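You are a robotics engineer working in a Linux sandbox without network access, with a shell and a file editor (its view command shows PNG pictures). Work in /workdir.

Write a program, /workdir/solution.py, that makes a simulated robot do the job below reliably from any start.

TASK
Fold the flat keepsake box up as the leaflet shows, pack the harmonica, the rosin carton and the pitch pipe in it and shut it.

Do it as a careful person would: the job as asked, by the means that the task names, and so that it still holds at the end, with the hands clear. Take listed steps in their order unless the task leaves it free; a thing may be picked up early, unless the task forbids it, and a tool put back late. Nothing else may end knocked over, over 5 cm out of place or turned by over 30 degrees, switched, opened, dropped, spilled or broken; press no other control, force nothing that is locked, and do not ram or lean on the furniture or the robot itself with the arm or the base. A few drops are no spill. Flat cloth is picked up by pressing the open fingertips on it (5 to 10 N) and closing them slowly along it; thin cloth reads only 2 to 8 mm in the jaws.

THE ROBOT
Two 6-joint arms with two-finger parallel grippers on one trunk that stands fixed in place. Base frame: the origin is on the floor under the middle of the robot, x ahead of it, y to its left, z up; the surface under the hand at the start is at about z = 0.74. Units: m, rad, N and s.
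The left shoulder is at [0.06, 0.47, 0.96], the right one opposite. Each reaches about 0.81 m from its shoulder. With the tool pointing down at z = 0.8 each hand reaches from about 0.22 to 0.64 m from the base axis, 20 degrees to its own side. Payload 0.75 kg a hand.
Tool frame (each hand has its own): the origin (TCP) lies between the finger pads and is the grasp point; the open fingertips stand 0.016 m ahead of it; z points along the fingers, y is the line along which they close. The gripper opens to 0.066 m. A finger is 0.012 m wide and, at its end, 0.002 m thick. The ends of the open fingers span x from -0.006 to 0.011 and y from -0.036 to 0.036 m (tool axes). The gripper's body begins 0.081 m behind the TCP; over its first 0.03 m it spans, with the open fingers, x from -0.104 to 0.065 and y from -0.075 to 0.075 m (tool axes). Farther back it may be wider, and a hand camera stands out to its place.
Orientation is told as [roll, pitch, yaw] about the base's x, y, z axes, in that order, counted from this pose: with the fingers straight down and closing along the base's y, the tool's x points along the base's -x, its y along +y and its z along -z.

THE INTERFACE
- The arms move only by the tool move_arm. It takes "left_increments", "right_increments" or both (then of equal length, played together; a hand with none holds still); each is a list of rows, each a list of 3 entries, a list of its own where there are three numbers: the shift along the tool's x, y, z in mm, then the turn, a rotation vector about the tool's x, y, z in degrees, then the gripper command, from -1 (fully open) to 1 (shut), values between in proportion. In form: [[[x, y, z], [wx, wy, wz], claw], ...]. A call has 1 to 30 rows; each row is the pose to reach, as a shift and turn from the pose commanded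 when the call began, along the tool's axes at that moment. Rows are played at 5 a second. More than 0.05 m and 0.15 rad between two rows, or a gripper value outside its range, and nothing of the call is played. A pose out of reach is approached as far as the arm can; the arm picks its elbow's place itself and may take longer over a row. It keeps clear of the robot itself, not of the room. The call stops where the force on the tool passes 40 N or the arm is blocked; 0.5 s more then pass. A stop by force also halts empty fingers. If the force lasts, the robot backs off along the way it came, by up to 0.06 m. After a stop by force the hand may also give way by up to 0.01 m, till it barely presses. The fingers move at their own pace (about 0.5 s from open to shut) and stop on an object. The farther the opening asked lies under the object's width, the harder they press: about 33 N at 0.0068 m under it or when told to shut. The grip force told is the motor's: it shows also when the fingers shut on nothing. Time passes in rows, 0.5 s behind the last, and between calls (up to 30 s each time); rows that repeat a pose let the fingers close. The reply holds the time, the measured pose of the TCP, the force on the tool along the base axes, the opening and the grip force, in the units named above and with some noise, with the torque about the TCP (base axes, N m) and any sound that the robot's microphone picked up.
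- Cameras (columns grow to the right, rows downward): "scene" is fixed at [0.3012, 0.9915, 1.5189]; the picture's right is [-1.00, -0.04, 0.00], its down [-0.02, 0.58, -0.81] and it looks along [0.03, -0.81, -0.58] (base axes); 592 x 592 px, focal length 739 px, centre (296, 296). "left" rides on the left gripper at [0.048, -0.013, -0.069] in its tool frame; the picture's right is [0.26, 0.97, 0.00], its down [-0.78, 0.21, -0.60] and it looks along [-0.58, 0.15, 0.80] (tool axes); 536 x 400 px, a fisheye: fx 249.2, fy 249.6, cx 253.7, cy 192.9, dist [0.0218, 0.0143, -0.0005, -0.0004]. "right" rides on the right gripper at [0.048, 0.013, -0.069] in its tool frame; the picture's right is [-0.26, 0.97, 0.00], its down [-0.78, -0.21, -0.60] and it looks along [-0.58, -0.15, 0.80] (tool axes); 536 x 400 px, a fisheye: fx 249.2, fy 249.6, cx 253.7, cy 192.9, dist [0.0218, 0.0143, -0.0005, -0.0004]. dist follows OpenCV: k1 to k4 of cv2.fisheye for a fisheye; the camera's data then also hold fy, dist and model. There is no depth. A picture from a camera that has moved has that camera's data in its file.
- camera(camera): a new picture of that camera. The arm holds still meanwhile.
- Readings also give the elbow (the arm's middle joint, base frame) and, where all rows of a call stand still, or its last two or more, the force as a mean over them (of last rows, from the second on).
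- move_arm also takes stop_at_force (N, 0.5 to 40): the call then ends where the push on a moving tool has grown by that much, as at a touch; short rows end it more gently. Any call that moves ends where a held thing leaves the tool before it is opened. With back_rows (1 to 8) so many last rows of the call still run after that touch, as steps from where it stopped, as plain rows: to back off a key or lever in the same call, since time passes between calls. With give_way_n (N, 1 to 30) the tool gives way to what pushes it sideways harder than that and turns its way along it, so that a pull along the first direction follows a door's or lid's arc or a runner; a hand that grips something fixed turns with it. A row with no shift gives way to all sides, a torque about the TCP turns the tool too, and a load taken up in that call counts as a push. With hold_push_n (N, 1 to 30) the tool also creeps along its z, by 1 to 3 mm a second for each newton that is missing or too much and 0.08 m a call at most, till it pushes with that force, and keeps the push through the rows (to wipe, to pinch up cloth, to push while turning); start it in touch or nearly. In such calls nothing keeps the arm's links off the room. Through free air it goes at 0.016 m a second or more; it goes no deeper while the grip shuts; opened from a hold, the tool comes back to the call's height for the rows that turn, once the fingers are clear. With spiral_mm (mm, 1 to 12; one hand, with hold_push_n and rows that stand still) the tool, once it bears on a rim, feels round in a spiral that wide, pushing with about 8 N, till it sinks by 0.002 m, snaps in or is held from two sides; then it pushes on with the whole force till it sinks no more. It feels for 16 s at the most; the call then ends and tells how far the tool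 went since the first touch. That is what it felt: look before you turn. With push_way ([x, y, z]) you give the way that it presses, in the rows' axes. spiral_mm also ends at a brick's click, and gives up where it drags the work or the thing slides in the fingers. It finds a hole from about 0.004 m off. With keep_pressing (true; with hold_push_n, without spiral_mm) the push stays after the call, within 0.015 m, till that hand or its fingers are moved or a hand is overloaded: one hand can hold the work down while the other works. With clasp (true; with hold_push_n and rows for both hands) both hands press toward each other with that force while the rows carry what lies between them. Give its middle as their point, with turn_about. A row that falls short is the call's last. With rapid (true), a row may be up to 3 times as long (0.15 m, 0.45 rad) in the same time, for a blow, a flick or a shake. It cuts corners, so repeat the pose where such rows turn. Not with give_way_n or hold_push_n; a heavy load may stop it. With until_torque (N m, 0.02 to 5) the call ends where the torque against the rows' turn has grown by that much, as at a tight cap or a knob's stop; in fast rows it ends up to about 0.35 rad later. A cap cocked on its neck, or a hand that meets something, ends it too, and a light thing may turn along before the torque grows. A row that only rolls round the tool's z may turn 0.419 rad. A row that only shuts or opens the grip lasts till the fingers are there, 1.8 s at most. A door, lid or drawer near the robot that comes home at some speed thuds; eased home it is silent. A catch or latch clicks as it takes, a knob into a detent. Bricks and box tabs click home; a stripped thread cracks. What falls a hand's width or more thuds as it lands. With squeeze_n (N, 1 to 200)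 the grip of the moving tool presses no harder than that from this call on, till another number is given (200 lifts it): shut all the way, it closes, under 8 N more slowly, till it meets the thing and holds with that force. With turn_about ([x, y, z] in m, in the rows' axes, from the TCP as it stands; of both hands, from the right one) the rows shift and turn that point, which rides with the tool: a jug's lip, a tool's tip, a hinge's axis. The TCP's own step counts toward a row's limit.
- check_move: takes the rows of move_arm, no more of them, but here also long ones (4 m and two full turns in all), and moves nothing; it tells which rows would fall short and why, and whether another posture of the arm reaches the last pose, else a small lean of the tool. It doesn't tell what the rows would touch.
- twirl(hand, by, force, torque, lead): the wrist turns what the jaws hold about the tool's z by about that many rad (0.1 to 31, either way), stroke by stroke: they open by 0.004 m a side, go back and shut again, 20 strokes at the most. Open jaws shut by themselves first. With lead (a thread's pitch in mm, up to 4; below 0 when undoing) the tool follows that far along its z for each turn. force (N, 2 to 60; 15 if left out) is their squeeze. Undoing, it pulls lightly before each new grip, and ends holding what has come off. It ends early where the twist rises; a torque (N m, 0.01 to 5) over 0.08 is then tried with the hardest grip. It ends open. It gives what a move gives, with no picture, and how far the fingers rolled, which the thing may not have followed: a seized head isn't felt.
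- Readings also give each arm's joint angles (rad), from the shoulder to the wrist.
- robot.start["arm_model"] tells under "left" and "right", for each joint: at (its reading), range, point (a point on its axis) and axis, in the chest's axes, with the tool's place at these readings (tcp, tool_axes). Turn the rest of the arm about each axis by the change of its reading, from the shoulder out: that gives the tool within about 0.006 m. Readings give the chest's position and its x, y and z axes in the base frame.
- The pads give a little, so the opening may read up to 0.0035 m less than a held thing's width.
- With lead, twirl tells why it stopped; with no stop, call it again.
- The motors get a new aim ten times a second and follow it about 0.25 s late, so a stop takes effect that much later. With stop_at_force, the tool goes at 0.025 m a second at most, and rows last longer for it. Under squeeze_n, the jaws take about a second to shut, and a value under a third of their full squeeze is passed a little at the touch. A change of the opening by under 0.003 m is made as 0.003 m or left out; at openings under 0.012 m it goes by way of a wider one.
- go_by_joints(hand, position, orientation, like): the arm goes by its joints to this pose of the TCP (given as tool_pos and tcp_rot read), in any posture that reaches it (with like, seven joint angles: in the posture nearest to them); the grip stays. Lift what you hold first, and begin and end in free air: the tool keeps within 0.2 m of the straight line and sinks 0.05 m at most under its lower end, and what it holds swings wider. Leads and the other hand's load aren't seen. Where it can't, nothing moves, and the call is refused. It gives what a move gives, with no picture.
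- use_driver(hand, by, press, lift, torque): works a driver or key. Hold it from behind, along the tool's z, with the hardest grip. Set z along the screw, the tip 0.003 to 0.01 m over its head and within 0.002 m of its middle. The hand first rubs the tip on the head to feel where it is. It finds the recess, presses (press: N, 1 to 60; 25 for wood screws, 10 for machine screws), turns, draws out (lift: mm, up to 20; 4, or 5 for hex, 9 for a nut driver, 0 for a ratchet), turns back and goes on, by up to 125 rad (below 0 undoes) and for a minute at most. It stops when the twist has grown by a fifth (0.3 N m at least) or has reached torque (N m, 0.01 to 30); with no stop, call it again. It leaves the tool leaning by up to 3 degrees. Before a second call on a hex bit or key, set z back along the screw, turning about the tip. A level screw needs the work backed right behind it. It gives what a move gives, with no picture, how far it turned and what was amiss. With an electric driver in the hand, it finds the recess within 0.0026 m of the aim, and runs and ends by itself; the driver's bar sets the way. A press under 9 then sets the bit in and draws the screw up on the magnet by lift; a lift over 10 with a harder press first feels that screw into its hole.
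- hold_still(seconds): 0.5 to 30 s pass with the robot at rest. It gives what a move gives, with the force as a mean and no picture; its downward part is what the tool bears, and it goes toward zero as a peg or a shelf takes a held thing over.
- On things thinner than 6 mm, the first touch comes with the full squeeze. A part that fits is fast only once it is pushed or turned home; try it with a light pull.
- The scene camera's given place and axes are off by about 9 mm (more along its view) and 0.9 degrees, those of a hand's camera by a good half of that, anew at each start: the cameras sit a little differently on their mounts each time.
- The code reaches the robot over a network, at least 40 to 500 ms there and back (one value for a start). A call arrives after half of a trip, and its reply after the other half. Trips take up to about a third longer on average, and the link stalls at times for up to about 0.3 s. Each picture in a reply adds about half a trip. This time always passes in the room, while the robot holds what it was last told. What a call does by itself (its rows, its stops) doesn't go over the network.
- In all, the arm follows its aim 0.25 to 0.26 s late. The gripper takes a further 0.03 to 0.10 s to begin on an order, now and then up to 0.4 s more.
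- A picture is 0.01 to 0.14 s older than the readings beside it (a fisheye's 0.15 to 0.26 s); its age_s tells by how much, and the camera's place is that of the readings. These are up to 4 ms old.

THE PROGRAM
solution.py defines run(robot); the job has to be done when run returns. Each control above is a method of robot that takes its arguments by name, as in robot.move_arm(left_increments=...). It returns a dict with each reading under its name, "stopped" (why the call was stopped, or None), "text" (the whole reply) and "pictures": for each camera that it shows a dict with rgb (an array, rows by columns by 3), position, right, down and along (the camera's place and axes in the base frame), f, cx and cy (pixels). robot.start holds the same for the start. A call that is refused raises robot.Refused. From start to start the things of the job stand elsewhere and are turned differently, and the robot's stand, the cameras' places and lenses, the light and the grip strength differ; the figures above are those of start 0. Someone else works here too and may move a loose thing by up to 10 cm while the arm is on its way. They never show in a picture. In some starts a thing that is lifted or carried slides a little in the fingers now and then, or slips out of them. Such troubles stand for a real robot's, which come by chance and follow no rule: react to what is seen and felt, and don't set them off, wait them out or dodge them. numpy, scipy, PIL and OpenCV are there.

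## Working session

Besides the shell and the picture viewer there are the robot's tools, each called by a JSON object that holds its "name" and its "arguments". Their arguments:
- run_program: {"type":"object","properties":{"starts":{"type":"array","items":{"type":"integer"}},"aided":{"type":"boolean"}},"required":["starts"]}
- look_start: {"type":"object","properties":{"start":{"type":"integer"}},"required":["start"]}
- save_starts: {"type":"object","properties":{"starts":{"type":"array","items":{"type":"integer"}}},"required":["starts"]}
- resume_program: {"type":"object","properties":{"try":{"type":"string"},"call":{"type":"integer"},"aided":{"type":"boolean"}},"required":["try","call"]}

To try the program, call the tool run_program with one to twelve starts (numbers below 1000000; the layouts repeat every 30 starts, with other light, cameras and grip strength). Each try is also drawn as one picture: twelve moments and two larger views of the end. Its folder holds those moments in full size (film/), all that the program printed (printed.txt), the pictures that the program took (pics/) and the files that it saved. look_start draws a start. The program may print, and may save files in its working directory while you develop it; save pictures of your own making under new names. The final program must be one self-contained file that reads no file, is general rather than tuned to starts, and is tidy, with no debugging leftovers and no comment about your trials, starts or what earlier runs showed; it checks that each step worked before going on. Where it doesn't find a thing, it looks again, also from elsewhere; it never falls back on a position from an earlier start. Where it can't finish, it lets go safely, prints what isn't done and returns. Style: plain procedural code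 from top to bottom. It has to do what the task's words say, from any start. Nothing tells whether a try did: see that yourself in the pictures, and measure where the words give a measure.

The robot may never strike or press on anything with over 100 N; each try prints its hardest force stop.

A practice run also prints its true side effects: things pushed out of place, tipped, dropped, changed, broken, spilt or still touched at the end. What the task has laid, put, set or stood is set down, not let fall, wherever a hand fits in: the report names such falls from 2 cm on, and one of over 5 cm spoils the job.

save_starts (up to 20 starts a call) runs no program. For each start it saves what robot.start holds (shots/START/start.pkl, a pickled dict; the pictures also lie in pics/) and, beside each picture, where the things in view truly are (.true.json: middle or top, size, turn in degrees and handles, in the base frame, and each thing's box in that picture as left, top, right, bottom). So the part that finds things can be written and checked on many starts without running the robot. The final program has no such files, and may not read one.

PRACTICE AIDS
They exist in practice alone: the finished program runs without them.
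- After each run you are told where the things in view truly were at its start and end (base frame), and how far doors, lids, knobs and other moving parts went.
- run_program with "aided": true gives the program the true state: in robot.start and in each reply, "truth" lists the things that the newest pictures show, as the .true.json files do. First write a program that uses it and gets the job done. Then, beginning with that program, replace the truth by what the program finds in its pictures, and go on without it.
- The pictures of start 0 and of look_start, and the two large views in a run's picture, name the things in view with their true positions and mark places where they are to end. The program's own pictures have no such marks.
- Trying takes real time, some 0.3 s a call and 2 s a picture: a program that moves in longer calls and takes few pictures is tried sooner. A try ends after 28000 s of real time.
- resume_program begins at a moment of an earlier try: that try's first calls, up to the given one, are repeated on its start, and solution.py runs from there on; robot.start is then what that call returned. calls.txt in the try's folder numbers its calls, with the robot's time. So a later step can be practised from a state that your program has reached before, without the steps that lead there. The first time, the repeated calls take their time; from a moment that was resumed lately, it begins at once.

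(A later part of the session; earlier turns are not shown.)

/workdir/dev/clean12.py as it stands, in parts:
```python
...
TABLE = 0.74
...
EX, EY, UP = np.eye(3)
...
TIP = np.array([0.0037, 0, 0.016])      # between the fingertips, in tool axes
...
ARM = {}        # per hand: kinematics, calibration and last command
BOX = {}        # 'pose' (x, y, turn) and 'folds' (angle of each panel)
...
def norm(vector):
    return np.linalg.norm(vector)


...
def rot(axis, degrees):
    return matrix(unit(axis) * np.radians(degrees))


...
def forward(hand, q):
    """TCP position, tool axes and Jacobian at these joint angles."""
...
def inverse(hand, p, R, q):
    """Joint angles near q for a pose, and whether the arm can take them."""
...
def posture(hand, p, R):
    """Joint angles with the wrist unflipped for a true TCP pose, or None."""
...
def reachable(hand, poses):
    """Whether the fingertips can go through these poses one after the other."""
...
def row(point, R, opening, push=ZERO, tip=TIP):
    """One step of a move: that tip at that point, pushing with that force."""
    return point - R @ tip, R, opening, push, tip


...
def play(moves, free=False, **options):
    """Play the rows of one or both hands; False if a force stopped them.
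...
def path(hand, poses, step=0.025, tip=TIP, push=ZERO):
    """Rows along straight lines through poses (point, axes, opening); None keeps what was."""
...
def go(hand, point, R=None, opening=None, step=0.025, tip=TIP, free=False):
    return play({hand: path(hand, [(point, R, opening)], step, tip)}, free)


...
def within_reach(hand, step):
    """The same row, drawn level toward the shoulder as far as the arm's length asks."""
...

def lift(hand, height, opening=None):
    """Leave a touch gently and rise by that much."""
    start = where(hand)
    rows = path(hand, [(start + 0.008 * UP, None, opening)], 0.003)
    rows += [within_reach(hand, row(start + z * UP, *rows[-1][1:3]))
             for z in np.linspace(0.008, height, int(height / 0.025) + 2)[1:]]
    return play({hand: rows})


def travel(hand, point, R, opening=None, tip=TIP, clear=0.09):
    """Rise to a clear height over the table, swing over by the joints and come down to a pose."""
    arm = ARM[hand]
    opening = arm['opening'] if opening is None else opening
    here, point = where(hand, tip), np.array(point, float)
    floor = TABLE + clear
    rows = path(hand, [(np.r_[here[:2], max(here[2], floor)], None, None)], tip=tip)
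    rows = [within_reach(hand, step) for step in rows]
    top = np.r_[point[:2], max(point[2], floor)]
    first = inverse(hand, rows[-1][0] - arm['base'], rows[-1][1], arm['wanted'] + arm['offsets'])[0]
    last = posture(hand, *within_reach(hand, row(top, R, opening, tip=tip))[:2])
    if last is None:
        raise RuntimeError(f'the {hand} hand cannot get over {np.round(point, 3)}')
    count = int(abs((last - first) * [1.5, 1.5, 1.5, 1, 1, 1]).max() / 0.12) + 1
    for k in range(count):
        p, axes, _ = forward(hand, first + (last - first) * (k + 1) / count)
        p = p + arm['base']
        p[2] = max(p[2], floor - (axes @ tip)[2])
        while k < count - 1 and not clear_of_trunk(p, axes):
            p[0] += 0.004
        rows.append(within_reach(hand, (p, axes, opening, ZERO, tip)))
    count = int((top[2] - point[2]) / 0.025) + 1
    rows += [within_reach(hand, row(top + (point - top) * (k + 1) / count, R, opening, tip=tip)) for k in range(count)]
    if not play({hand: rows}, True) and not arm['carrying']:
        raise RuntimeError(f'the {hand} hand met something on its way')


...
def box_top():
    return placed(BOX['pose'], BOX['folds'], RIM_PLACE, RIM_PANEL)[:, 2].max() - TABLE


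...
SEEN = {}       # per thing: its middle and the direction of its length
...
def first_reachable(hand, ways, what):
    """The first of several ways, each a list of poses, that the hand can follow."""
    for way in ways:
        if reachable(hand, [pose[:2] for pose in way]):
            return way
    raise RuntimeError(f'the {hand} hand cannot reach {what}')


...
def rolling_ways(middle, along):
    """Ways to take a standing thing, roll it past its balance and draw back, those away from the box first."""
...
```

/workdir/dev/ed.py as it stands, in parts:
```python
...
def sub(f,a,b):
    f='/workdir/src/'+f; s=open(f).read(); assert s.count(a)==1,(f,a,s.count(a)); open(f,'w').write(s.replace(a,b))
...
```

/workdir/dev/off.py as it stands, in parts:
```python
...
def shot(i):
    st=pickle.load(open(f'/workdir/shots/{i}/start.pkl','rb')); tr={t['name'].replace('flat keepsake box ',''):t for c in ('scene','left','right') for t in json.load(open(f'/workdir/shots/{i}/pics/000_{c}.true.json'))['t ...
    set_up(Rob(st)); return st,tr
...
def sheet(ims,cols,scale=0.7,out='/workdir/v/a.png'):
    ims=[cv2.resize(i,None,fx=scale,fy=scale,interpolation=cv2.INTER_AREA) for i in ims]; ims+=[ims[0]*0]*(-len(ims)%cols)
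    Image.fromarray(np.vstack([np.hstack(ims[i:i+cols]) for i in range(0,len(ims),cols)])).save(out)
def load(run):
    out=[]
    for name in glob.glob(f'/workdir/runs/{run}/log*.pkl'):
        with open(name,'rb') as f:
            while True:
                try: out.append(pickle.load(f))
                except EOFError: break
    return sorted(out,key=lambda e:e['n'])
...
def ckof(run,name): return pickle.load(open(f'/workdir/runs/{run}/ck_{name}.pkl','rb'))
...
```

```bash
cd /workdir; cat src/7pack.py; cat src/9run.py
```

```text
# ---------------------------------------------------------------- picking and placing

def to_shoulder(hand, point):
    return unit((ARM[hand]['shoulder'] - point) * [1, 1, 0])


def choose_grasp(name, goal, closing):
    """The hand and its axes to take a thing and to set it down with, or None if it is out of reach."""
    (middle, along), (length, breadth) = SEEN[name], THINGS[name][:2]
    others = [SEEN[other][0] + SEEN[other][1] * share * (THINGS[other][0] - THINGS[other][1])
              for other in SEEN if other != name for share in (-0.5, 0, 0.5)]
    for hand in HANDS:
        options = []
        for turn in range(0, 360, 180 if length > breadth else 30):
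            across = rot(UP, turn) @ np.cross(UP, along)
            room = min([norm(middle + side * across * 0.04 - other) for side in SIDES for other in others] + [0.05])
            cost = -20 * np.cross(UP, across) @ to_shoulder(hand, middle) - 1500 * room
            options += [(cost + abs(lean - 17) + sign,
                         [rot(axis, -lean) @ down(sign * axis) for axis in (across, closing)])
                        for lean in (16, 24, 8, 30) for sign in (-1, 1)]
        for _, (start, end) in sorted(options, key=lambda option: option[0]):
            if all(reachable(hand, [(point + z * UP, R) for z in (0, 0.04)])
                   for point, R in ((middle, start), (goal, end))):
                return hand, start, end
    return None


def rest_on(name, ways):
    """Come down on a thing's top by the first way in reach, and press lightly on it with the shut fingertips."""
    hand = 'left'
    top, R = first_reachable(hand, [[(way[0][0] + 0.015 * UP, way[0][1])] + way for way in ways], f'the {name}')[1]
    over(hand, top + 0.015 * UP, R, 0)
    stay(hand, free=True)
    go(hand, top, step=0.004)
    press(hand, 9)
    return R


def draw_nearer(name):
    """Slide a thing that lies too far off toward the shoulder."""
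    hand, (middle, along) = 'left', SEEN[name]
    toward = to_shoulder(hand, middle)
    sideways, top = np.cross(UP, toward), middle + THICK * UP - 0.003 * toward
    R = rest_on(name, [[(top + distance * toward, rot(sideways, lean) @ down(sign * sideways))
                        for distance in (0, 0.13)]
                       for lean in range(24, 49, 6) for sign in (-1, 1)])
    play({hand: path(hand, [(top + 0.13 * toward, R, 0)], 0.008, push=3 * toward - 9 * UP)})
    note('drawn', name, force(hand))
    lift(hand, 0.05)
    SEEN[name] = [middle + 0.11 * toward, along]


def draw_off_side(name, u):
    """Slide a thing off a side of the box with one fingertip, while the other finger holds that side back."""
    hand, U = 'left', box_axes()[0]
    inward, top = -np.sign(u) * U, SEEN[name][0] + (THICK + CARD) * UP
    R = rest_on(name, [[(top + distance * inward, rot(np.cross(UP, inward), 8) @ rot(U, -lean) @ down(sign * U))
                        for distance in (0, 0.025)] for lean in (16, 24, 32) for sign in (-1, 1)])
    side = np.sign(R[:, 1] @ inward)
    play({hand: [row(top + distance * inward, R, opening, 3 * inward - 9 * UP, finger(side, opening))
                 for distance, opening in np.linspace((0, 0), (0.025, 0.11 - abs(u)), 14)]})
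    note('drawn', name, force(hand), inbox(hand), width(hand))
    relax(hand)
    stay(hand, max(width(hand) - 0.008, 0), 2)
    lift(hand, 0.06)


def rolling_ways(middle, along):
    """Ways to take a standing thing, roll it past its balance and draw back, those away from the box first."""
    ways = []
    for across in sorted(np.cross(UP, [along, -along]), key=lambda across: across @ (at(0, 0, 0) - middle)):
        for lean in (0, 15, -15, 30, -30):
            for sign in (-1, 1):
                start = rot(across, lean) @ down(sign * across)
                end, point = rot(np.cross(UP, across), 48) @ start, middle + 0.014 * across + 0.018 * UP
                ways.append([(middle + 0.013 * UP, start), (point, end), (point - 0.03 * end[:, 2], end)])
    return ways


def lay_flat(name):
    """A thing that slipped from the fingers may stand on its long edge; if so, roll it over."""
    hand = 'left'
    for _ in range(3):
        middle = SEEN[name][0]
        view, area = view_from_above(middle), (middle[:2] - 0.075, middle[:2] + 0.075, 0.0015)
        score, middle, along = match_on_edge(view, name, *area)
        note('on edge', name, score, middle, match_thing([view], name, *area)[0], TR.get(name))
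        in_box = abs(box_axes() @ (middle - at(0, 0, 0))).max() < 0.11
        if in_box or score < max(match_thing([view], name, *area)[0] + 0.1, 0.6):
            return
        start, end, back = first_reachable(hand, rolling_ways(middle, along), f'the {name}')
        if dip(hand, *start, 0.042, 0.025) and stay(hand, 0, 6, squeeze_n=THINGS[name][2]):
            note('rolling', width(hand))
            go(hand, *end)
            stay(hand, THICK + 0.01, 3)
            go(hand, *back, step=0.008)
            SEEN[name] = [np.r_[end[0][:2], TABLE], along]
        lift(hand, 0.05)


def holds(hand, name):
    return abs(width(hand) - THINGS[name][1] + 0.001) < 0.005


def carry(name, goal, closing):
    """Try to take a thing and set it down at the goal, the fingers closing that way."""
    (_, breadth, grip, _), middle = THINGS[name], SEEN[name][0]
    grasp = choose_grasp(name, goal, closing)
    if not grasp:
        draw_nearer(name)
        return
    hand, start, end = grasp
    arm = ARM[hand]
    if hand == 'right':
        withdraw('left')
    over(hand, middle + 0.06 * UP, start, OPEN)
    score, closer, _ = match_thing([take_view(hand)], name, middle[:2] - 0.09, middle[:2] + 0.09, 0.001)
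    note('closer', hand, name, score, (closer - middle) * 1000)
    if score < 0.35 or norm(closer - middle) > 0.02:
        return
    if score > 0.6:
        middle = closer
    arrive(hand, middle + 0.028 * UP, opening=min(breadth + 0.02, OPEN))
    go(hand, middle + 0.005 * UP, step=0.008)
    stay(hand, 0, 6, squeeze_n=grip)
    note('grip', name, 'w %.1f' % (width(hand) * 1000))
    arm['carrying'] = holds(hand, name)
    if arm['carrying']:
        travel(hand, goal + 0.075 * UP, end, clear=0.11)
        arm['carrying'] = (holds(hand, name) and stay(hand, free=True)
                           and go(hand, goal + 0.017 * UP, step=0.012, free=True))
    arrived, arm['carrying'] = arm['carrying'] and holds(hand, name), False
    if arrived:
        go(hand, goal + 0.005 * UP, step=0.004)
        SEEN[name] = [np.r_[goal[:2], TABLE], np.cross(UP, closing)]
    note('carried', name, arrived, 'w %.1f' % (width(hand) * 1000))
    stay(hand, min(breadth + 0.01, OPEN), 3)
    lift(hand, 0.08)
    if not arrived:
        lay_flat(name)


def in_the_way(name):
    middle, along = SEEN[name]
    length, breadth = THINGS[name][:2]
    ends = [middle + along * side * (length - breadth) / 2 for side in SIDES]
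    return any(end[0] - breadth / 2 < 0.5 and end[1] - breadth / 2 < 0.095 for end in ends)


def make_room():
    """Put aside the things that lie where the box has to go."""
    survey_things(THINGS)
    for name in THINGS:
        for _ in range(5):
            if not in_the_way(name):
                break
            places = [np.array([x, y, TABLE]) for x in np.arange(0.35, 0.48, 0.02) for y in np.arange(0.18, 0.31, 0.02)]
            goal = max(places, key=lambda place: min(
                [norm(place - SEEN[other][0]) for other in THINGS if other != name] + [0.13]))
            find_thing(name)
            carry(name, goal, EX)
        else:
            raise RuntimeError(f'the {name} could not be put aside')
    park('left')
    look_over('right')


def gap_to_side(name):
    """The room between a thing in the box and the nearer side, where a wing of the lid has to come down."""
    middle, along = SEEN[name]
    length, breadth = THINGS[name][:2]
    U, V = box_axes()
    extent = length if length == breadth else length * abs(along @ U) + breadth * abs(along @ V)
    return 0.09 - abs((middle - at(0, 0, 0)) @ U) - extent / 2


def pack():
    """Go on until each thing is seen to lie in the box, clear of its sides."""
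    for name, (_, _, _, place) in THINGS.items():
        for _ in range(8):
            find_thing(name)
            u, v = box_axes() @ (SEEN[name][0] - at(0, 0, 0))
            note('pack', name, u, v, gap_to_side(name))
            if max(abs(u), abs(v)) > 0.085:
                carry(name, at(*place, CARD), box_axes()[0])
            elif gap_to_side(name) < 0.01:
                draw_off_side(name, u)
            else:
                break
            look_at_lid('left', 'raised')
        else:
            raise RuntimeError(f'the {name} could not be packed')


# ---------------------------------------------------------------- the job

STEPS = (       # what has to be done, how, and how to see where things stand if that went wrong
    ('finding the flat box', calibrate, lambda: None),
    ('making room for the box', make_room, lambda: look_over('right')),
    ('raising the far side', lambda: crease('far side'), lambda: look_at_fold('right', 'far side', 35)),
    ('raising the near side', lambda: crease('near side'), lambda: look_at_fold('right', 'near side', 35)),
    ('folding the ears in', fold_ears, look_at_ears),
    ('locking the front wall', close_front, look_at_front),
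    ('creasing the flap', lambda: crease('flap'), lambda: look_at_fold('right', 'flap', 35)),
    ('creasing the near wing', lambda: crease('near wing'), lambda: look_at_fold('right', 'near wing', 35)),
    ('creasing the far wing', lambda: crease('far wing'), lambda: look_at_fold('right', 'far wing', 35)),
    ('raising the back wall and lid', stand_lid, lambda: look_at_lid('right', 'flat', 'started', 'raised')),
    ('packing the three things', pack, lambda: look_at_lid('left', 'started', 'raised')),
    ('shutting the lid', shut, lambda: look_at_lid('left', 'raised', 'entered', 'shut')))


def let_go():
    """Put down what is carried, open both hands and take them out of the way."""
    for hand in HANDS:
        try:
            relax(hand)
            if ARM[hand]['carrying']:
                ARM[hand]['carrying'] = False
                go(hand, np.r_[where(hand)[:2], TABLE + 0.008], step=0.008)
            stay(hand, min(width(hand) + 0.012, OPEN), 3)
            lift(hand, 0.06)
            park(hand, 0.24)
        except Exception as error:
            print(f'The {hand} hand could not be parked: {error}.')


def attempt(what, step, look_again):
    """Do one step; if it goes wrong, let go, look again and go on from what is seen."""
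    for turn in range(3):
        try:
            if turn:
                look_again()
            step()
            return True
        except Exception as error:
            print(f'Trouble in {what}: {error}.')
            say(traceback.format_exc())
            let_go()
    return False


def run(robot):
    set_up(robot)
    for number, step in enumerate(STEPS):
        if not attempt(*step):
            print('Not done:', ', '.join(what for what, _, _ in STEPS[number:]) + '.')
            return
    for hand in HANDS:
        park(hand)
    print('The box is folded, packed and shut.')
```

```bash
cd /workdir; ls runs/094*212*/pics | tail -8; for f in $(ls runs/094*212*/pics/*.json | tail -3); do echo $f; cat $f | tr -d ' \n' | cut -c1-600; echo; done; grep -n "def point_camera" -A32 src/3cal.py; grep -n "def over" -A22 src/*.py; grep -n "def find_thing" -A28 src/*.py;  grep -n "def view_from_above" -A12 src/*.py; cat dev/off.py; cat dev/q184.py
```

```text
946_right.json
946_right.png
949_right.json
949_right.png
976_right.json
976_right.png
979_right.json
979_right.png
runs/094_start212/pics/949_right.json
{"position":[0.4653,-0.3289,1.0713],"right":[0.1968,0.9803,0.0154],"down":[0.98,-0.1963,-0.0315],"along":[-0.0278,0.0213,-0.9994],"f":249.2,"cx":253.7,"cy":192.9,"fy":249.6,"dist":[0.0218,0.0143,-0.0005,-0.0004],"model":"fisheye","age_s":0.227}

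runs/094_start212/pics/976_right.json
{"position":[0.2158,-0.3248,1.0693],"right":[0.1853,0.9714,0.1483],"down":[0.744,-0.2373,0.6245],"along":[0.6418,-0.0055,-0.7668],"f":249.2,"cx":253.7,"cy":192.9,"fy":249.6,"dist":[0.0218,0.0143,-0.0005,-0.0004],"model":"fisheye","age_s":0.199}

runs/094_start212/pics/979_right.json
{"position":[0.465,-0.3269,1.0714],"right":[0.1926,0.9811,0.0199],"down":[0.9809,-0.1919,-0.0317],"along":[-0.0272,0.0256,-0.9993],"f":249.2,"cx":253.7,"cy":192.9,"fy":249.6,"dist":[0.0218,0.0143,-0.0005,-0.0004],"model":"fisheye","age_s":0.204}

src/4look.py:9:def over(hand, point, R, opening=None, tip=TIP):
src/4look.py-10-    """Travel to a pose, high enough to pass over the box as it stands."""
src/4look.py-11-    travel(hand, point, R, opening, tip, max(box_top() + 0.03, 0.06))
src/4look.py-12-
src/4look.py-13-
src/4look.py-14-def look(hand, eyes, target, doubts=None, height=0.33, guesses=({},)):
src/4look.py-15-    """Measure the box's pose and the folds in doubt from eyes (u, v); look from elsewhere if that fails.
src/4look.py-16-
src/4look.py-17-    Of several guesses at the folds, the one that then covers the most card counts.
src/4look.py-18-    """
src/4look.py-19-    for du, dv, dz, turn in ((0, 0, 0, 12), (0.03, -0.03, 0.04, 24), (-0.03, 0.04, 0.06, 45), (0.02, 0.02, -0.04, 45)):
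src/4look.py-20-        views = []
src/4look.py-21-        for u, v in eyes:
src/4look.py-22-            point_camera(hand, at(u + du, v + dv, height + dz), at(*target, 0), box_axes()[1], clear=box_top() + 0.035)
src/4look.py-23-            views.append(take_view(hand))
src/4look.py-24-        fits = [read_box(views, dict(BOX['folds'], **guess), doubts or {}, turn) for guess in guesses]
src/4look.py-25-        fit = max(fits, key=lambda each: each['cover'])
src/4look.py-26-        if len(fits) > 1: note('   guesses', [(round(each['cover']), round(each['share'], 2), [round(each['folds'][k]) for k in guesses[0]]) for each in fits])
src/4look.py-27-        moved = norm(fit['pose'][:2] - BOX['pose'][:2])
src/4look.py-28-        noted(fit, doubts)
src/4look.py-29-        if fit['share'] > 0.5 and fit['error'][:2].max() < 0.003:
src/4look.py-30-            BOX.update(pose=fit['pose'], folds=fit['folds'])
src/4look.py-31-            if moved < 0.05:
src/4look.py:127:def find_thing(name):
src/4look.py-128-    """Look at a thing from right above where it was, and over the whole table if it is not there."""
src/4look.py-129-    for height, enough in ((0, 0.55), (0.37, 0.5), (0.3, 0.42), (0.42, 0.35)):
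src/4look.py-130-        if height:
src/4look.py-131-            survey_things([name], height)
src/4look.py-132-        for _ in range(2):
src/4look.py-133-            middle = SEEN[name][0]
src/4look.py-134-            score, *place = match_thing([view_from_above(middle)], name, middle[:2] - 0.15, middle[:2] + 0.15, 0.0015)
src/4look.py-135-            note('hover', name, score, place[0], TR.get(name, {}).get('centre'))
src/4look.py-136-            if score < enough:
src/4look.py-137-                break
src/4look.py-138-            SEEN[name] = place
src/4look.py-139-            if norm(place[0] - middle) < 0.04:
src/4look.py-140-                return
src/4look.py-141-    raise RuntimeError(f'the {name} was not found')
src/4look.py:109:def view_from_above(point):
src/4look.py-110-    point_camera('left', point + 0.27 * UP, point, EY, clear=box_top() + 0.035)
src/4look.py-111-    return take_view('left')
src/4look.py-112-
src/4look.py-113-
src/4look.py-114-def survey_things(names, height=0.37):
src/4look.py-115-    """Look over the table on the left and note where each thing most likely lies."""
src/4look.py-116-    views = []
src/4look.py-117-    for eye, target, across in (((0.3, 0.2), (0.33, 0.19), EY), ((0.42, 0.22), (0.55, 0.19), EY),
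src/4look.py-118-                                ((0.4, 0.36), (0.45, 0.25), EX), ((0.4, 0.2), (0.45, 0.08), EX),
src/4look.py-119-                                ((0.3, 0.1), (0.34, 0), EY)):
src/4look.py-120-        point_camera('left', np.r_[eye, TABLE + height], np.r_[target, TABLE], across, (1,), box_top() + 0.035)
src/4look.py-121-        views.append(take_view('left'))
import sys,pickle,json,glob,time,os
import numpy as np, cv2
from PIL import Image
np.set_printoptions(suppress=True,precision=2,linewidth=200)
src=''.join(open(f).read() for f in sorted(glob.glob('/workdir/src/[1-9]*.py')))
exec(compile(src,'main','exec'),globals())
class Rob:
    def __init__(s,st): s.start=st
def shot(i):
    st=pickle.load(open(f'/workdir/shots/{i}/start.pkl','rb')); tr={t['name'].replace('flat keepsake box ',''):t for c in ('scene','left','right') for t in json.load(open(f'/workdir/shots/{i}/pics/000_{c}.true.json'))['things']}
    set_up(Rob(st)); return st,tr
def wrap(a): return (a+180)%360-180
def draw(fit,label=''):
    v=fit['view']; im=np.clip(v['rgb'],0,255).astype(np.uint8).copy(); im[ARM[v['hand']]['free']==0]//=2; e=fit['edges']
    P=project(v,placed(fit['pose'],fit['folds'],e['flat'],e['panel']))
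    for p,g in zip(P,e['found']): cv2.circle(im,(int(round(p[0])),int(round(p[1]))),1,(0,255,255) if g else (255,0,0),-1)
    im=im[::-1,::-1].copy(); cv2.putText(im,label,(5,15),0,0.55,(0,255,0),2); return im
def sheet(ims,cols,scale=0.7,out='/workdir/v/a.png'):
    ims=[cv2.resize(i,None,fx=scale,fy=scale,interpolation=cv2.INTER_AREA) for i in ims]; ims+=[ims[0]*0]*(-len(ims)%cols)
    Image.fromarray(np.vstack([np.hstack(ims[i:i+cols]) for i in range(0,len(ims),cols)])).save(out)
def load(run):
    out=[]
    for name in glob.glob(f'/workdir/runs/{run}/log*.pkl'):
        with open(name,'rb') as f:
            while True:
                try: out.append(pickle.load(f))
                except EOFError: break
    return sorted(out,key=lambda e:e['n'])
def viewof(e,cal=None,margin=4):
    h=e['hand']; ARM[h]=dict(e['arm']); NOW['reply']=e['reply']; BOX.clear(); BOX.update(e['box'])
    if cal: ARM[h].update({k:cal[h][k] for k in ('offsets','base','mount','yellows')})
    v=make_view(h,dict(e['picture'],rgb=cv2.imdecode(e['picture']['rgb'],1))); mask_fingers(v,margin); return v
def ckof(run,name): return pickle.load(open(f'/workdir/runs/{run}/ck_{name}.pkl','rb'))
def truth(e):
    t=e['truth']; b=t['flat keepsake box']; return np.r_[b['centre'][:2],b['yaw']%360-180],{k:t[k]['now'] if k in t else 0. for k in PANELS}
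exec(open('/workdir/dev/off.py').read())
a,b,c,t,n=ckof('087_start180','stand'); ARM.update(a); BOX.update(b); NOW.update(c)
for x in (0.27,0.33,0.4,0.47,0.54,0.6):
    line=''
    for y in (0.11,0.2,0.3,0.39):
        for turn in range(0,180,22):
            W=rolling_ways(np.array([x,y,TABLE]),rot(UP,turn)@EX)
            k=next((i for i,w in enumerate(W) if reachable('left',w)),None)
            line+='.' if k is None else 'A' if k<10 else 'b'
        line+='  '
    print(x,line)
```

```bash
cd /workdir; ls runs/094_start212/pics | sort -n | tail -8; for f in $(ls runs/094_start212/pics/ | grep json | sort -n | tail -4); do echo $f; cat runs/094_start212/pics/$f | tr -d ' \n' | cut -c1-160; echo; done; grep -n "def point_camera" -A32 src/*.py | cut -d- -f3-; ls shots | head -80 | tr '\n' ' '
```

```text
1214_left.json
1214_left.png
1217_left.json
1217_left.png
1221_left.json
1221_left.png
1231_left.json
1231_left.png
1214_left.json
{"position":[0.4284,0.0556,1.1016],"right":[0.5641,-0.7656,0.3093],"down":[-0.7021,-0.2477,0.6676],"along":[-0.4346,-0.5937,-0.6772],"f":249.2,"cx":253.7,"cy":1

1217_left.json
{"position":[0.4032,0.2097,1.0098],"right":[0.2271,-0.9736,0.0257],"down":[-0.9027,-0.2005,0.3806],"along":[-0.3653,-0.1096,-0.9244],"f":249.2,"cx":253.7,"cy":1

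1221_left.json
{"position":[0.4156,0.182,0.8885],"right":[-0.9938,-0.0993,0.0486],"down":[-0.0723,0.9163,0.3938],"along":[-0.0836,0.3878,-0.918],"f":249.2,"cx":253.7,"cy":192.

1231_left.json
{"position":[0.4141,0.2024,1.0025],"right":[-0.2438,0.9638,0.1072],"down":[0.8609,0.1642,0.4816],"along":[0.4466,0.2097,-0.8698],"f":249.2,"cx":253.7,"cy":192.9


    """Bring the camera as near to that place as the arm allows, the picture's long side along across."""
    arm, other = ARM[hand], HANDS[hand == 'left']
    if where(other)[1] * (1 if other == 'left' else -1) < 0.25:
        park(other, max(clear, 0.2))
    home = np.array([0.35, 0.25 if hand == 'left' else -0.3, eye[2]])
    for share in np.linspace(0, 1, 15):
        place, options = eye + (home - eye) * share, []
        for sign in signs:
            R = down(sign * across)
            gaze, wanted = R @ unit(np.array([-0.2, 0, 1])), unit(target - place)
            R = matrix(np.cross(gaze, wanted) / np.sinc(np.arccos(min(gaze @ wanted, 1)) / np.pi)) @ R
            point = place + R @ (TIP - arm['mount'][0])
            q = posture(hand, point - R @ TIP, R)
            if reachable(hand, [(point, R)]) and q[2] > 0.55:
                options.append((abs(q - arm['q']).max(), point, R))
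        if options:
            return travel(hand, *min(options, key=lambda option: option[0])[1:], OPEN, clear=clear)
    raise RuntimeError(f'the {hand} camera cannot be pointed at {np.round(target, 2)}')
0 1 10 1000 1001 1002 1003 1004 1005 1006 1007 1008 1009 1010 1011 1012 1013 1014 1015 1016 1017 1018 1019 1020 1021 1022 1023 1024 1025 1026 1027 1028 1029 1030 1031 1032 1033 1034 1035 1036 1037 1038 11 12 13 14 15 16 17 18 19 2 20 21 22 23 24 25 26 27 28 29 3 4 42 5 6 7 8 9 
```

{"name": "save_starts", "arguments": {"starts": [212]}}

```text
shots/212: start.pkl, pics/000_scene.true.json, pics/000_right.true.json, pics/000_left.true.json
```

```bash
cd /workdir; sed -n '1138,1168p' runs/094_start212/calls.txt | tr '\n' ';'; echo; grep -n "def look_at_lid" -A30 src/*.py | cut -d- -f3- ; cat > dev/q190.py <<'E'
exec(open('/workdir/dev/off.py').read())
st,tr=shot(212)
print(ARM['left']['range'].T)
ims=[]
for n in (1214,1217,1221,1231):
    j=json.load(open(f'/workdir/runs/094_start212/pics/{n}_left.json'))
    C=np.c_[j['right'],j['down'],j['along']]; m=ARM['left']['mount']
    R=C@m[1].T; p=np.array(j['position'])-R@m[0]
    R=Rotation.from_matrix(R).as_matrix()
    q=posture('left',p,R)
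    print(n,np.round(p,3),np.round(R[:,2],2),np.round(R[:,1],2),q)
    ims.append(np.array(Image.open(f'/workdir/runs/094_start212/pics/{n}_left.png').convert('RGB')))
sheet(ims,2,0.9)
E
python3 dev/q190.py
```

```text
1138 1975.2 s move_arm;1139 1981.2 s move_arm;1140 1983.0 s move_arm;1141 1988.8 s move_arm;1142 1989.9 s move_arm;1143 1990.0 s camera;1144 1996.5 s move_arm;1145 1997.5 s move_arm;1146 1997.7 s camera;1147 2001.9 s move_arm;1148 2003.0 s move_arm;1149 2003.1 s camera;1150 2009.9 s move_arm;1151 2013.5 s move_arm;1152 2014.5 s move_arm;1153 2014.6 s camera;1154 2016.1 s move_arm;1155 2017.1 s move_arm;1156 2018.3 s move_arm;1157 2020.9 s move_arm;1158 2023.4 s move_arm;1159 2024.6 s move_arm;1160 2026.7 s move_arm;1161 2030.5 s move_arm;1162 2031.5 s move_arm;1163 2031.7 s camera;1164 2037.7 s move_arm;1165 2038.5 s move_arm;1166 2039.5 s move_arm;1167 2041.0 s move_arm;1168 2043.8 s move_arm;
src/8shut.py:24:def look_at_lid(hand, *states):
    """Measure how the lid stands, which is thought to be near one of these states."""
    doubts = {'back wall': 10, 'lid': 10, 'flap': 5, 'far wing': 4, 'near wing': 4}
    look(hand, [(-0.12, -0.05), (0.12, 0.02)], (0, -0.07), doubts, 0.36, lid_guesses(states))


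def start_lid():
    """Lift the lid by a wing, so that it rests high enough for a hand to get under it."""
    hand = 'right'
    for turn in range(4):
        if lid_swing() > 15:
            return
        bring_box('lid')
        withdraw('right')
        U = box_axes()[0]
        pin('left', at(0.01, 0.003, CARD), rot(U, -25) @ down(U), 22)
        u = 0.087 + 0.028 * cos(BOX['folds']['far wing'])
        way = [(on_lid(u, swing, 0.065, -0.02), rot(U, -0.35 * swing) @ down(-U), None)
               for swing in np.r_[np.linspace(max(lid_swing(), 0), 94 + 4 * turn, 19), np.linspace(94, 55, 7)]]
        over(hand, way[0][0] + 0.05 * UP, way[0][1], 0.035)
        arrive(hand, way[0][0], step=0.012)
        stay(hand, 0, 4, squeeze_n=20)
        note('wing w %.1f' % (width(hand) * 1000))
        if width(hand) > 0.001:
            play({hand: path(hand, way)})
            BOX['folds'].update({'back wall': 18, 'lid': 2})
        stay(hand, 0.03, 3)
        go(hand, where(hand) + true_pose(hand)[1] @ [0, 0, -0.03] + 0.02 * UP)
        withdraw('right', 'left')
        look_at_lid(hand, 'flat', 'started', 'raised')
    raise RuntimeError('the lid does not stay off the table')
[[-3.05 -1.82  0.03 -3.05 -1.83 -3.05]
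 [ 3.05  1.22  3.11  3.05  2.2   3.05]]
1214 [0.39 0.01 1.04] [ 0.07 -0.33 -0.94] [ 0.34 -0.88  0.33] [ 0.9   0.58  0.81  0.15  1.44 -1.89]
1217 [0.37 0.2  0.93] [ 0.25  0.03 -0.97] [-0.02 -1.   -0.04] [ 0.8   0.17  1.82 -0.24  1.01 -2.25]
1221 [0.41 0.21 0.81] [-0.02 -0.24 -0.97] [-0.99  0.15 -0.01] [0.54 0.46 1.83 0.31 0.77 1.74]
1231 [0.45 0.22 0.93] [-0.16  0.07 -0.99] [0.01 1.   0.07] [0.56 0.53 1.25 0.02 1.53 0.55]
```

View /workdir/v/a.png

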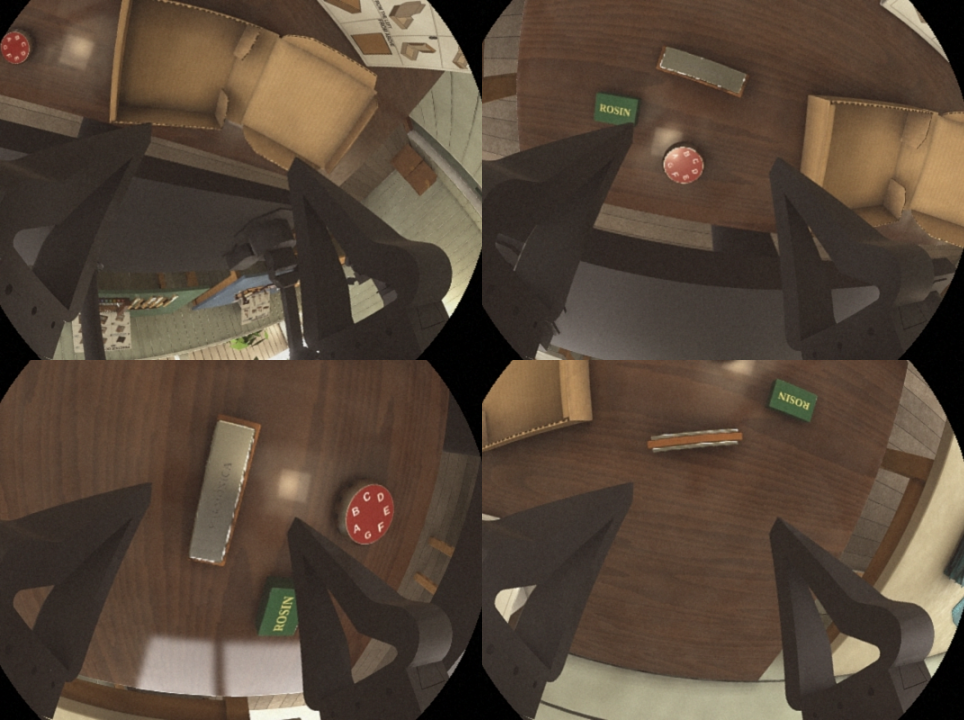

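```bash
cd /workdir; grep -n "def dip" -A14 src/*.py | cut -d- -f3-; grep -n "def first_reachable" -A10 src/*.py | cut -d- -f3-;  grep -n "def withdraw" -A22 src/*.py | cut -d- -f3-; cat > dev/q191.py <<'E'
exec(open('/workdir/dev/off.py').read())
st,tr=shot(212)
a,b,c,t,n=ckof('087_start180','stand'); BOX.update(b); print(b['pose'], box_top())
middle=np.array([0.441,0.212,TABLE])
for turn in (80,90,100):
  along=rot(UP,turn)@EX
  W=rolling_ways(middle,along)
  k=next(i for i,w in enumerate(W) if reachable('left',w))
  start,end,back=W[k]; print('turn',turn,'way',k,np.round(back[0],3),np.round(back[1][:,2],2))
  arm=ARM['left']; q=posture('left',start[0]-start[1]@TIP,start[1])
  for P,R in (start,end,back): q,g=inverse('left',P-R@TIP,R,q); 
  for z in np.arange(0,0.24,0.03):
    s=within_reach('left',row(back[0]+z*UP,back[1],0))
    q,g=inverse('left',s[0],s[1],q); print('  ',np.round(s[0],3),q,g)
E
python3 dev/q191.py
```

```text
src/5move.py:75:def dip(hand, point, R, opening, height):
    """Come down from that height over a point, the fingers round a panel; False if they landed on it."""
    over(hand, point + (height + 0.012) * UP, R, opening)
    arrive(hand, point + height * UP)
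    return go(hand, point, step=0.008) and where(hand)[2] < point[2] + 0.006


def shift(spot):
    """Slide the box by a raised side, lifted a little so that the table does not hold it back."""
    hand = 'right'
    u = 0.093 + 0.03 * cos(BOX['folds']['far side'])
    way = first_reachable(hand, [carried_along(spot, [side * u, v, 0.032], -EX) for side in SIDES
                                 for v in (-0.01, -0.03, -0.05) if BOX['folds'][SIDES[side] + ' side'] > 70], 'the box')
    if dip(hand, *way[0], 0.045, 0.028) and stay(hand, 0, 5, squeeze_n=24) and 0.001 < width(hand) < 0.008:
        go(hand, way[0][0] + 0.007 * UP, step=0.004)
src/5move.py:12:def first_reachable(hand, ways, what):
    """The first of several ways, each a list of poses, that the hand can follow."""
    for way in ways:
        if reachable(hand, [pose[:2] for pose in way]):
            return way
    raise RuntimeError(f'the {hand} hand cannot reach {what}')


def carried_along(spot, place, closing):
    """Poses of a hand that stays at one place on the box while the box goes to a spot."""
    change = spot - BOX['pose']
src/5move.py:41:def withdraw(*hands):
    for hand in hands:
        lift(hand, 0.02)
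        park(hand, box_top() + 0.035)


def drag_ways(hand, spot, rows):
    """Ways for one hand's fingertips to stay on the flat box while it goes to a spot, the most upright first."""
    across = unit(np.cross(UP, ARM[hand]['shoulder'] - at(0, rows[0], 0)))
    return [[(point, rot(across, lean) @ down(sign * across)) for point, _ in carried_along(spot, [u, v, CARD], EY)]
            for lean in (0, 20, 35) for v in rows for u in (0, 0.06, -0.06) for sign in (-1, 1)]


def drag(spot):
    """Slide the flat box under the fingertips; it takes both hands to turn it."""
    ways = {}
    if abs(spot[2] - BOX['pose'][2]) > 2:
        ways = {'left': way for way in drag_ways('left', spot, (0.18,))[::-1] if reachable('left', way)}
    if not ways:
        spot = np.r_[spot[:2], BOX['pose'][2]]
    rows = (-0.2, -0.12) if ways else (-0.06, -0.12, -0.2)
    ways['right'] = first_reachable('right', drag_ways('right', spot, rows), 'the flat box')
    withdraw('right')
[ 0.36 -0.03 16.12] 0.19326332253237666
turn 80 way 10 [0.41 0.22 0.78] [ 0.73 -0.13 -0.67]
   [0.39 0.22 0.79] [ 0.88  0.46  2.31 -2.1   0.6   1.14] True
   [0.39 0.22 0.82] [ 0.88  0.36  2.32 -1.97  0.55  0.98] True
   [0.39 0.22 0.85] [ 0.88  0.25  2.32 -1.81  0.52  0.79] True
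   [0.39 0.22 0.88] [ 0.88  0.16  2.31 -1.62  0.51  0.57] True
   [0.39 0.22 0.91] [ 0.88  0.08  2.28 -1.42  0.51  0.35] True
   [0.39 0.22 0.94] [ 0.88  0.    2.24 -1.23  0.54  0.13] True
   [0.39 0.22 0.97] [ 0.88 -0.06  2.2  -1.07  0.58 -0.06] True
   [0.39 0.22 1.  ] [ 0.88 -0.11  2.14 -0.94  0.64 -0.21] True
turn 90 way 8 [0.47 0.23 0.78] [-0.64 -0.5  -0.58]
   [0.48 0.24 0.78] [0.23 1.14 0.88 0.71 1.78 1.95] True
   [0.48 0.24 0.81] [0.23 1.08 0.91 0.71 1.81 1.97] True
   [0.48 0.24 0.84] [0.23 1.02 0.91 0.72 1.84 2.01] True
   [0.48 0.24 0.87] [0.23 0.97 0.91 0.73 1.89 2.05] True
   [0.48 0.24 0.9 ] [0.23 0.93 0.88 0.75 1.93 2.09] True
   [0.48 0.24 0.93] [0.23 0.9  0.85 0.77 1.98 2.14] True
   [0.48 0.24 0.96] [0.23 0.88 0.79 0.8  2.04 2.21] True
   [0.48 0.24 0.99] [0.23 0.87 0.7  0.83 2.11 2.28] True
turn 100 way 4 [0.47 0.23 0.78] [-0.66 -0.38 -0.65]
   [0.48 0.23 0.79] [0.28 1.16 0.78 0.6  1.83 2.1 ] True
   [0.48 0.23 0.82] [0.28 1.1  0.8  0.61 1.87 2.13] True
   [0.48 0.23 0.85] [0.28 1.05 0.8  0.62 1.91 2.16] True
   [0.48 0.23 0.88] [0.28 1.01 0.78 0.63 1.96 2.2 ] True
   [0.48 0.23 0.91] [0.28 0.97 0.74 0.65 2.02 2.25] True
   [0.48 0.23 0.94] [0.28 0.95 0.69 0.68 2.08 2.3 ] True
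   [0.48 0.24 0.97] [0.28 0.9  0.69 0.7  2.12 2.34] True
   [0.47 0.24 1.  ] [0.28 0.85 0.69 0.72 2.16 2.38] True
```

```bash
cd /workdir; cat dev/dry2.py; cat dev/mk.sh; cat dev/ed.py; grep -n "within_reach" src/*.py | cut -c1-140
```

```text
"""Kinematic dry run of all steps with scripted sight: reach and clearance from the leaflet."""
import sys,pickle,json,os,traceback
import numpy as np, cv2
from scipy.spatial.transform import Rotation as Rot
code=compile(open('/workdir/solution.py').read(),'/workdir/solution.py','exec'); os.makedirs('/tmp/dry',exist_ok=True); os.chdir('/tmp/dry')
def one(n,seed,first,last,noise):
    rng=np.random.default_rng(seed); st=pickle.load(open(f'/workdir/shots/{n}/start.pkl','rb'))
    tr={t['name']:t for c in ('scene','left','right') for t in json.load(open(f'/workdir/shots/{n}/pics/000_{c}.true.json'))['things']}
    G={}; exec(code,G); M={}; exec(code,M); lf=tr.get('box leaflet',dict(centre=[2,2],yaw=90,size=[0.42,0.193,0.265])); near={}
    RL=M['rot'](M['UP'],lf['yaw']); cl=np.r_[lf['centre'][:2],0.74]; sz=np.array(lf['size']); ax=int(np.argmin(sz[:2]))
    body=np.array([(x,y,z) for x,s,z in ((0.028,0.075,-0.1),(-0.028,0.075,-0.1),(-0.104,0.024,-0.1),(0.065,0.03,-0.07),(0,0.036,0.016),(0.03,0.066,-0.04),(-0.025,0.066,-0.05),(0,0.03,-0.25)) for y in (s,-s)])
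    class Robot:
        class Refused(Exception): pass
        start=st
        def __init__(s):
            M['set_up'](s); s.r=dict(st); s.cmd={h:M['ARM'][h]['command'] for h in M['HANDS']}; s.q={h:M['ARM'][h]['q'] for h in M['HANDS']}; s.n=0; s.pts={}
        def move_arm(s,**k):
            s.r=dict(s.r); s.n+=1; s.r['clock']+=0.5+0.2*max(len(v) for kk,v in k.items() if 'incr' in kk)
            for h in M['HANDS']:
                rows=k.get(h+'_increments')
                if not rows: continue
                p0,R0=s.cmd[h]; prev=s.cmd[h]; assert len(rows)<=30
                for d,w,g in rows:
                    cur=(p0+R0@np.array(d)/1000,R0@M['matrix'](np.radians(w)))
                    assert np.linalg.norm(cur[0]-prev[0])<0.05 and np.linalg.norm(M['rotvec'](cur[1]@prev[1].T))<0.15 and -1<=g<=1,('row too long',h,cur[0]-prev[0])
                    prev=cur; P=cur[0]+body@cur[1].T; L=(P-cl)@RL; L=abs(L); hz=P[:,2]-0.74
                    gap=np.maximum.reduce([L[:,1-ax]-sz[1-ax]/2,L[:,ax]-sz[ax]/2*(1-hz/sz[2]),hz-sz[2]]).min(); tag=G['NOW'].get('tag','')+':'+'>'.join([f.name for f in traceback.extract_stack(limit=12) if 'solution' in f.filename and f.name not in ('g','play','stages','<lambda>','go','travel','stay','bear')][-3:]) if (d,w,g)==tuple(rows[0]) else tag
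                    if gap<0.012: near[tag,h,'leaflet']=min(near.get((tag,h,'leaflet'),1),gap)
                    s.pts[h]=P
                    if len(s.pts)==2 and len([x for x in k if 'incr' in x])==1:
                        gap=np.linalg.norm(s.pts['left'][:,None]-s.pts['right'][None],axis=2).min()
                        if gap<0.05: near[tag,h,'hand']=min(near.get((tag,h,'hand'),1),gap)
                    if P[:,0].min()<0.17: near[tag,h,'trunk']=min(near.get((tag,h,'trunk'),1),P[:,0].min())
                    r=np.linalg.norm(cur[0]-0.2*cur[1][:,2]-M['ARM'][h]['shoulder'])
                    if r>0.6: near[tag,h,'reach']=max(near.get((tag,h,'reach'),0),r)
                    qc=M['inverse'](h,*cur,s.q[h])[0]; qc=qc-M['SAG']*M['forward'](h,qc)[2][2]; s.q[h]=np.clip(s.q[h],qc-M['FRICTION'],qc+M['FRICTION'])
                s.cmd[h]=cur; a=G['ARM'][h]; qq=s.q[h] if not a['strain'].any() else s.q[h]-a['strain']; p,R,_=M['forward'](h,qq)
                s.r[h+'_tool_pos']=list(p); s.r[h+'_tcp_rot']=list(Rot.from_matrix(R@M['FINGERS_DOWN']).as_euler('xyz')); s.r[h+'_joint angles']=list(np.insert(qq,2,0)); s.r[h+"_grip_width"]=max((1-g)*0.033,0.002); s.r[h+'_ft_force']=[0,0,a.get('press',0)]
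            return s.r
    b=tr['flat keepsake box']; BOX=G['BOX']; TH={k:[np.r_[tr[k]['centre'][:2],0.74],M['rot'](M['UP'],tr[k]['yaw'])[:,0]] for k in G['THINGS']}; cnt={}
    def cal(): BOX.update(pose=np.r_[b['centre'][:2],b['yaw']%360-180],folds=dict(M['FLAT'])); G['park']('right'); G['park']('left')
    def read_box(views,guess,doubts,turn):
        f=dict(guess); pose=BOX['pose'].copy()
        for k,d in doubts.items():
            if d==25 and k in G['CREASES']: f[k]=min(f[k]+20,G['CREASES'][k][4]+3)
        tag=G['NOW']['tag']; cover=0
        if tag=='front' and 'front wall' in doubts: cover=-abs(f['front wall']-(90 if G['NOW'].get('seats',0)>seed%2 else 52))
        if tag in ('stand','pack') and 'lid' in doubts: cover=-abs(f['back wall']-BOX['folds']['back wall'])
        if tag=='shut' and 'lid' in doubts: cover=-abs(f['lid']-(BOX['folds']['lid'] if G['NOW'].get('enters',0)>seed%2 else 30))
        if not doubts: a=rng.uniform(0,7); k=noise*(0.58 if tag=='front' and BOX['pose'][0]<0.35 else 1); pose=pose+k*np.r_[np.cos(a)*0.0115,np.sin(a)*0.0115,rng.choice([-3.5,3.5])]
        return dict(pose=pose,folds=f,share=1,cover=cover,error=np.zeros(3),doubts={})
    G.update(take_view=lambda h: G['stay'](h),read_box=read_box,noted=lambda *a:0,note=lambda *a:0,ck=lambda *a:0,holds=lambda h,n:True,holds_card=lambda *a:True,say=lambda *a: print(*[l[:150] for l in a[0].split('\n') if 'File' in l and 'line' in l][1:]))
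    def match(views,name,low,high,cell):
        if name in G['SEEN']: TH[name]=G['SEEN'][name]
        return (0.9,*TH[name])
    G['match_thing']=match; rw=G['roll_wall']; G['roll_wall']=lambda: rw() or True
    def counted(k,f):
        def g(): G['NOW'][k]=G['NOW'].get(k,0)+1; f()
        return g
    G['seat_tabs']=counted('seats',G['seat_tabs']); G['enter_wings']=counted('enters',G['enter_wings']); G['TRIES']=2
    rk=G['draw_nearer']; G['draw_nearer']=lambda n,*a: (print(' rake',n,G['NOW']['tag']),rk(n,*a))
    S=G['STAGES']; E=lambda n,f:(n,(n,f,lambda:0)); S[0]=E('calibrate',cal)
    if first>1: S[1]=E('room',lambda: (G['SEEN'].update(TH)))
    if last=='shut':
        def jump(): BOX.update(pose=np.array(G['SPOTS']['shut']),folds=dict({k:90 for k in M['FLAT']},**{'back wall':18,'lid':2,'far wing':58,'near wing':58}))
        S[1:]=[E('jump',jump),E('stand',G['stand_lid']),E('shut',G['shut'])]
    if last=='items':
        def jump(): BOX.update(pose=np.array(G['SPOTS']['shut']),folds=dict({k:90 for k in M['FLAT']},**{'back wall':37,'lid':8}))
        S[2:]=[E('jump',jump),E('pack',G['pack'])]
    exec(os.environ.get('PRE',''),G); r=Robot(); G['set_up'](r); G['stages'](); print(n,seed,r.n,'moves %.0f s'%r.r['clock'],{' '.join(map(str,k)).replace('>send',''):round(float(v),3) for k,v in near.items() if k[2]=='reach' or (k[2]=='trunk' and v<0.158) or (k[2]=='hand' and v<0.012) or (k[2]=='leaflet' and v<-0.01 and os.environ.get('LEAF'))},flush=True)
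for a in sys.argv[2:]:
    one(int(a)%30,int(a),2 if sys.argv[1]=='box' else 0,sys.argv[1],float(os.environ.get('NOISE',1)))
#!/bin/bash
cd /workdir; cat src/[1-9]*.py dev/tail.py dev/$1.py > solution.py; python3 -m pyflakes solution.py 2>/dev/null | head; python3 -m py_compile solution.py
import re
def sub(f,a,b):
    f='/workdir/src/'+f; s=open(f).read(); assert s.count(a)==1,(f,a,s.count(a)); open(f,'w').write(s.replace(a,b))
def func(f,name,new):
    f='/workdir/src/'+f; s=open(f).read(); i=s.index('def %s('%name); j=re.search(r'\n\n\n|\n*\Z',s[i:]).start()+i
    open(f,'w').write(s[:i]+new.strip('\n')+s[j:])
src/1core.py:361:def within_reach(hand, step):
src/1core.py:374:    rows += [within_reach(hand, row(start + z * UP, *rows[-1][1:3]))
src/1core.py:386:    rows = [within_reach(hand, step) for step in rows]
src/1core.py:389:    last = posture(hand, *within_reach(hand, row(top, R, opening, tip=tip))[:2])
src/1core.py:399:        rows.append(within_reach(hand, (p, axes, opening, ZERO, tip)))
src/1core.py:401:    rows += [within_reach(hand, row(top + (point - top) * (k + 1) / count, R, opening, tip=tip)) for k in range(count)]
```

```bash
cd /workdir; python3 - <<'E'
import sys; sys.path.insert(0,'/workdir/dev')
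from ed import *
sub('1core.py','''def lift(hand, height, opening=None):''','''def within_range(hand, rows):
    """The same rows, except that a joint stops short of the end of its range."""
    arm, result = ARM[hand], []
    low = arm['range'][:, 0] + np.maximum(0.031, 0.015 + arm['offsets'])
    high = arm['range'][:, 1] - np.maximum(0.031, 0.015 - arm['offsets'])
    q = arm['wanted'] + arm['offsets']
    for step in rows:
        q = inverse(hand, step[0] - arm['base'], step[1], q)[0]
        if (q < low).any() or (q > high).any():
            p, R, _ = forward(hand, np.clip(q, low, high))
            step = (p + arm['base'], R) + step[2:]
        result.append(step)
    return result


def lift(hand, height, opening=None):''')
sub('1core.py','''             for z in np.linspace(0.008, height, int(height / 0.025) + 2)[1:]]
    return play({hand: rows})''','''             for z in np.linspace(0.008, height, int(height / 0.025) + 2)[1:]]
    return play({hand: within_range(hand, rows)})''')
sub('1core.py','''    if not play({hand: rows}, True) and not arm['carrying']:''','''    if not play({hand: within_range(hand, rows)}, True) and not arm['carrying']:''')
sub('7pack.py','''                ways.append([(middle + 0.013 * UP, start), (point, end), (point - 0.03 * end[:, 2], end)])''',
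'''                back = point - 0.03 * end[:, 2]
                ways.append([(middle + 0.013 * UP, start), (point, end), (back, end), (back + 0.04 * UP, start)])''')
sub('7pack.py','''        start, end, back = first_reachable(''','''        start, end, back, away = first_reachable(''')
sub('7pack.py','''            go(hand, *back, step=0.008)
            SEEN''','''            go(hand, *back, step=0.008)
            go(hand, *away)
            SEEN''')
E
cat > dev/q192.py <<'E'
"""Kinematic sweep of lay_flat plus the next look and parking, old against new."""
import sys,pickle,copy,numpy as np
from scipy.spatial.transform import Rotation as Rot
st=pickle.load(open('/workdir/shots/212/start.pkl','rb'))
a,b,c,t,n=pickle.load(open('/workdir/runs/087_start180/ck_stand.pkl','rb'))
def sweep(path,seed):
    G={}; exec(compile(open(path).read(),path,'exec'),G); rng=np.random.default_rng(seed)
    class Robot:
        start=st; r=dict(st)
        def move_arm(s,**k):
            s.r=dict(s.r)
            for h in G['HANDS']:
                rows=k.get(h+'_increments')
                if not rows: continue
                p0,R0=G['ARM'][h]['command']; q=G['ARM'][h]['q']; prev=(p0,R0)
                for d,w,g in rows:
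                    cur=(p0+R0@np.array(d)/1000,R0@G['matrix'](np.radians(w)))
                    assert np.linalg.norm(cur[0]-prev[0])<0.05 and np.linalg.norm(G['rotvec'](cur[1]@prev[1].T))<0.15; prev=cur
                    q=G['inverse'](h,*cur,q)[0]; lo,hi=G['ARM'][h]['range'].T; s.over=max(s.over,(q-hi).max(),(lo-q).max())
                q=q-G['SAG']*G['forward'](h,q)[2][2]; p,R,_=G['forward'](h,q)
                s.r[h+'_tool_pos']=list(p); s.r[h+'_tcp_rot']=list(Rot.from_matrix(R@G['FINGERS_DOWN']).as_euler('xyz')); s.r[h+'_joint angles']=list(np.insert(q,2,0)); s.r[h+'_grip_width']=max((1-g)*0.033,0.002)
            return s.r
    res={}; worst=-1
    for i in range(90):
        r=Robot(); r.over=-1; G['set_up'](r); G['BOX'].update(copy.deepcopy(b)); G['ARM']['left']['offsets']=rng.normal(0,[.015,.015,.02,.04,.05,.04]); G['slacken']('left')
        m=np.array([rng.uniform(0.3,0.55),rng.uniform(0.16,0.36),0.74]); al=G['rot'](G['UP'],rng.uniform(0,180))@G['EX']; G['SEEN']['harmonica']=[m,al]
        sc=[0.9,0.1]; G.update(take_view=lambda h:0,match_on_edge=lambda *x:(sc.pop(0),m,al),match_thing=lambda *x:(0.2,m,al))
        try: G['park']('right'); G['lay_flat']('harmonica'); G['park']('left',0.24); k='ok'
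        except RuntimeError as e: k=str(e).split('[')[0]
        res[k]=res.get(k,0)+1; worst=max(worst,r.over)
    print(path,res,'past range %.3f'%worst)
for p in sys.argv[1:]: sweep(p,1)
E
python3 dev/final.py; cp solution.py /tmp/new.py; cp dev/clean12.py solution.py; sed '/go(hand, \*away)/d' /tmp/new.py > /tmp/new_noaway.py; python3 dev/q192.py dev/clean12.py & python3 dev/q192.py /tmp/new.py /tmp/new_noaway.py; wait
```

```text
1892 lines, longest 120
dev/clean12.py {'ok': 80, 'the left hand cannot reach ': 10} past range -0.036
/tmp/new.py {'ok': 88, 'the left hand cannot reach ': 2} past range -0.036
/tmp/new_noaway.py {'ok': 88, 'the left hand cannot reach ': 2} past range -0.007
```

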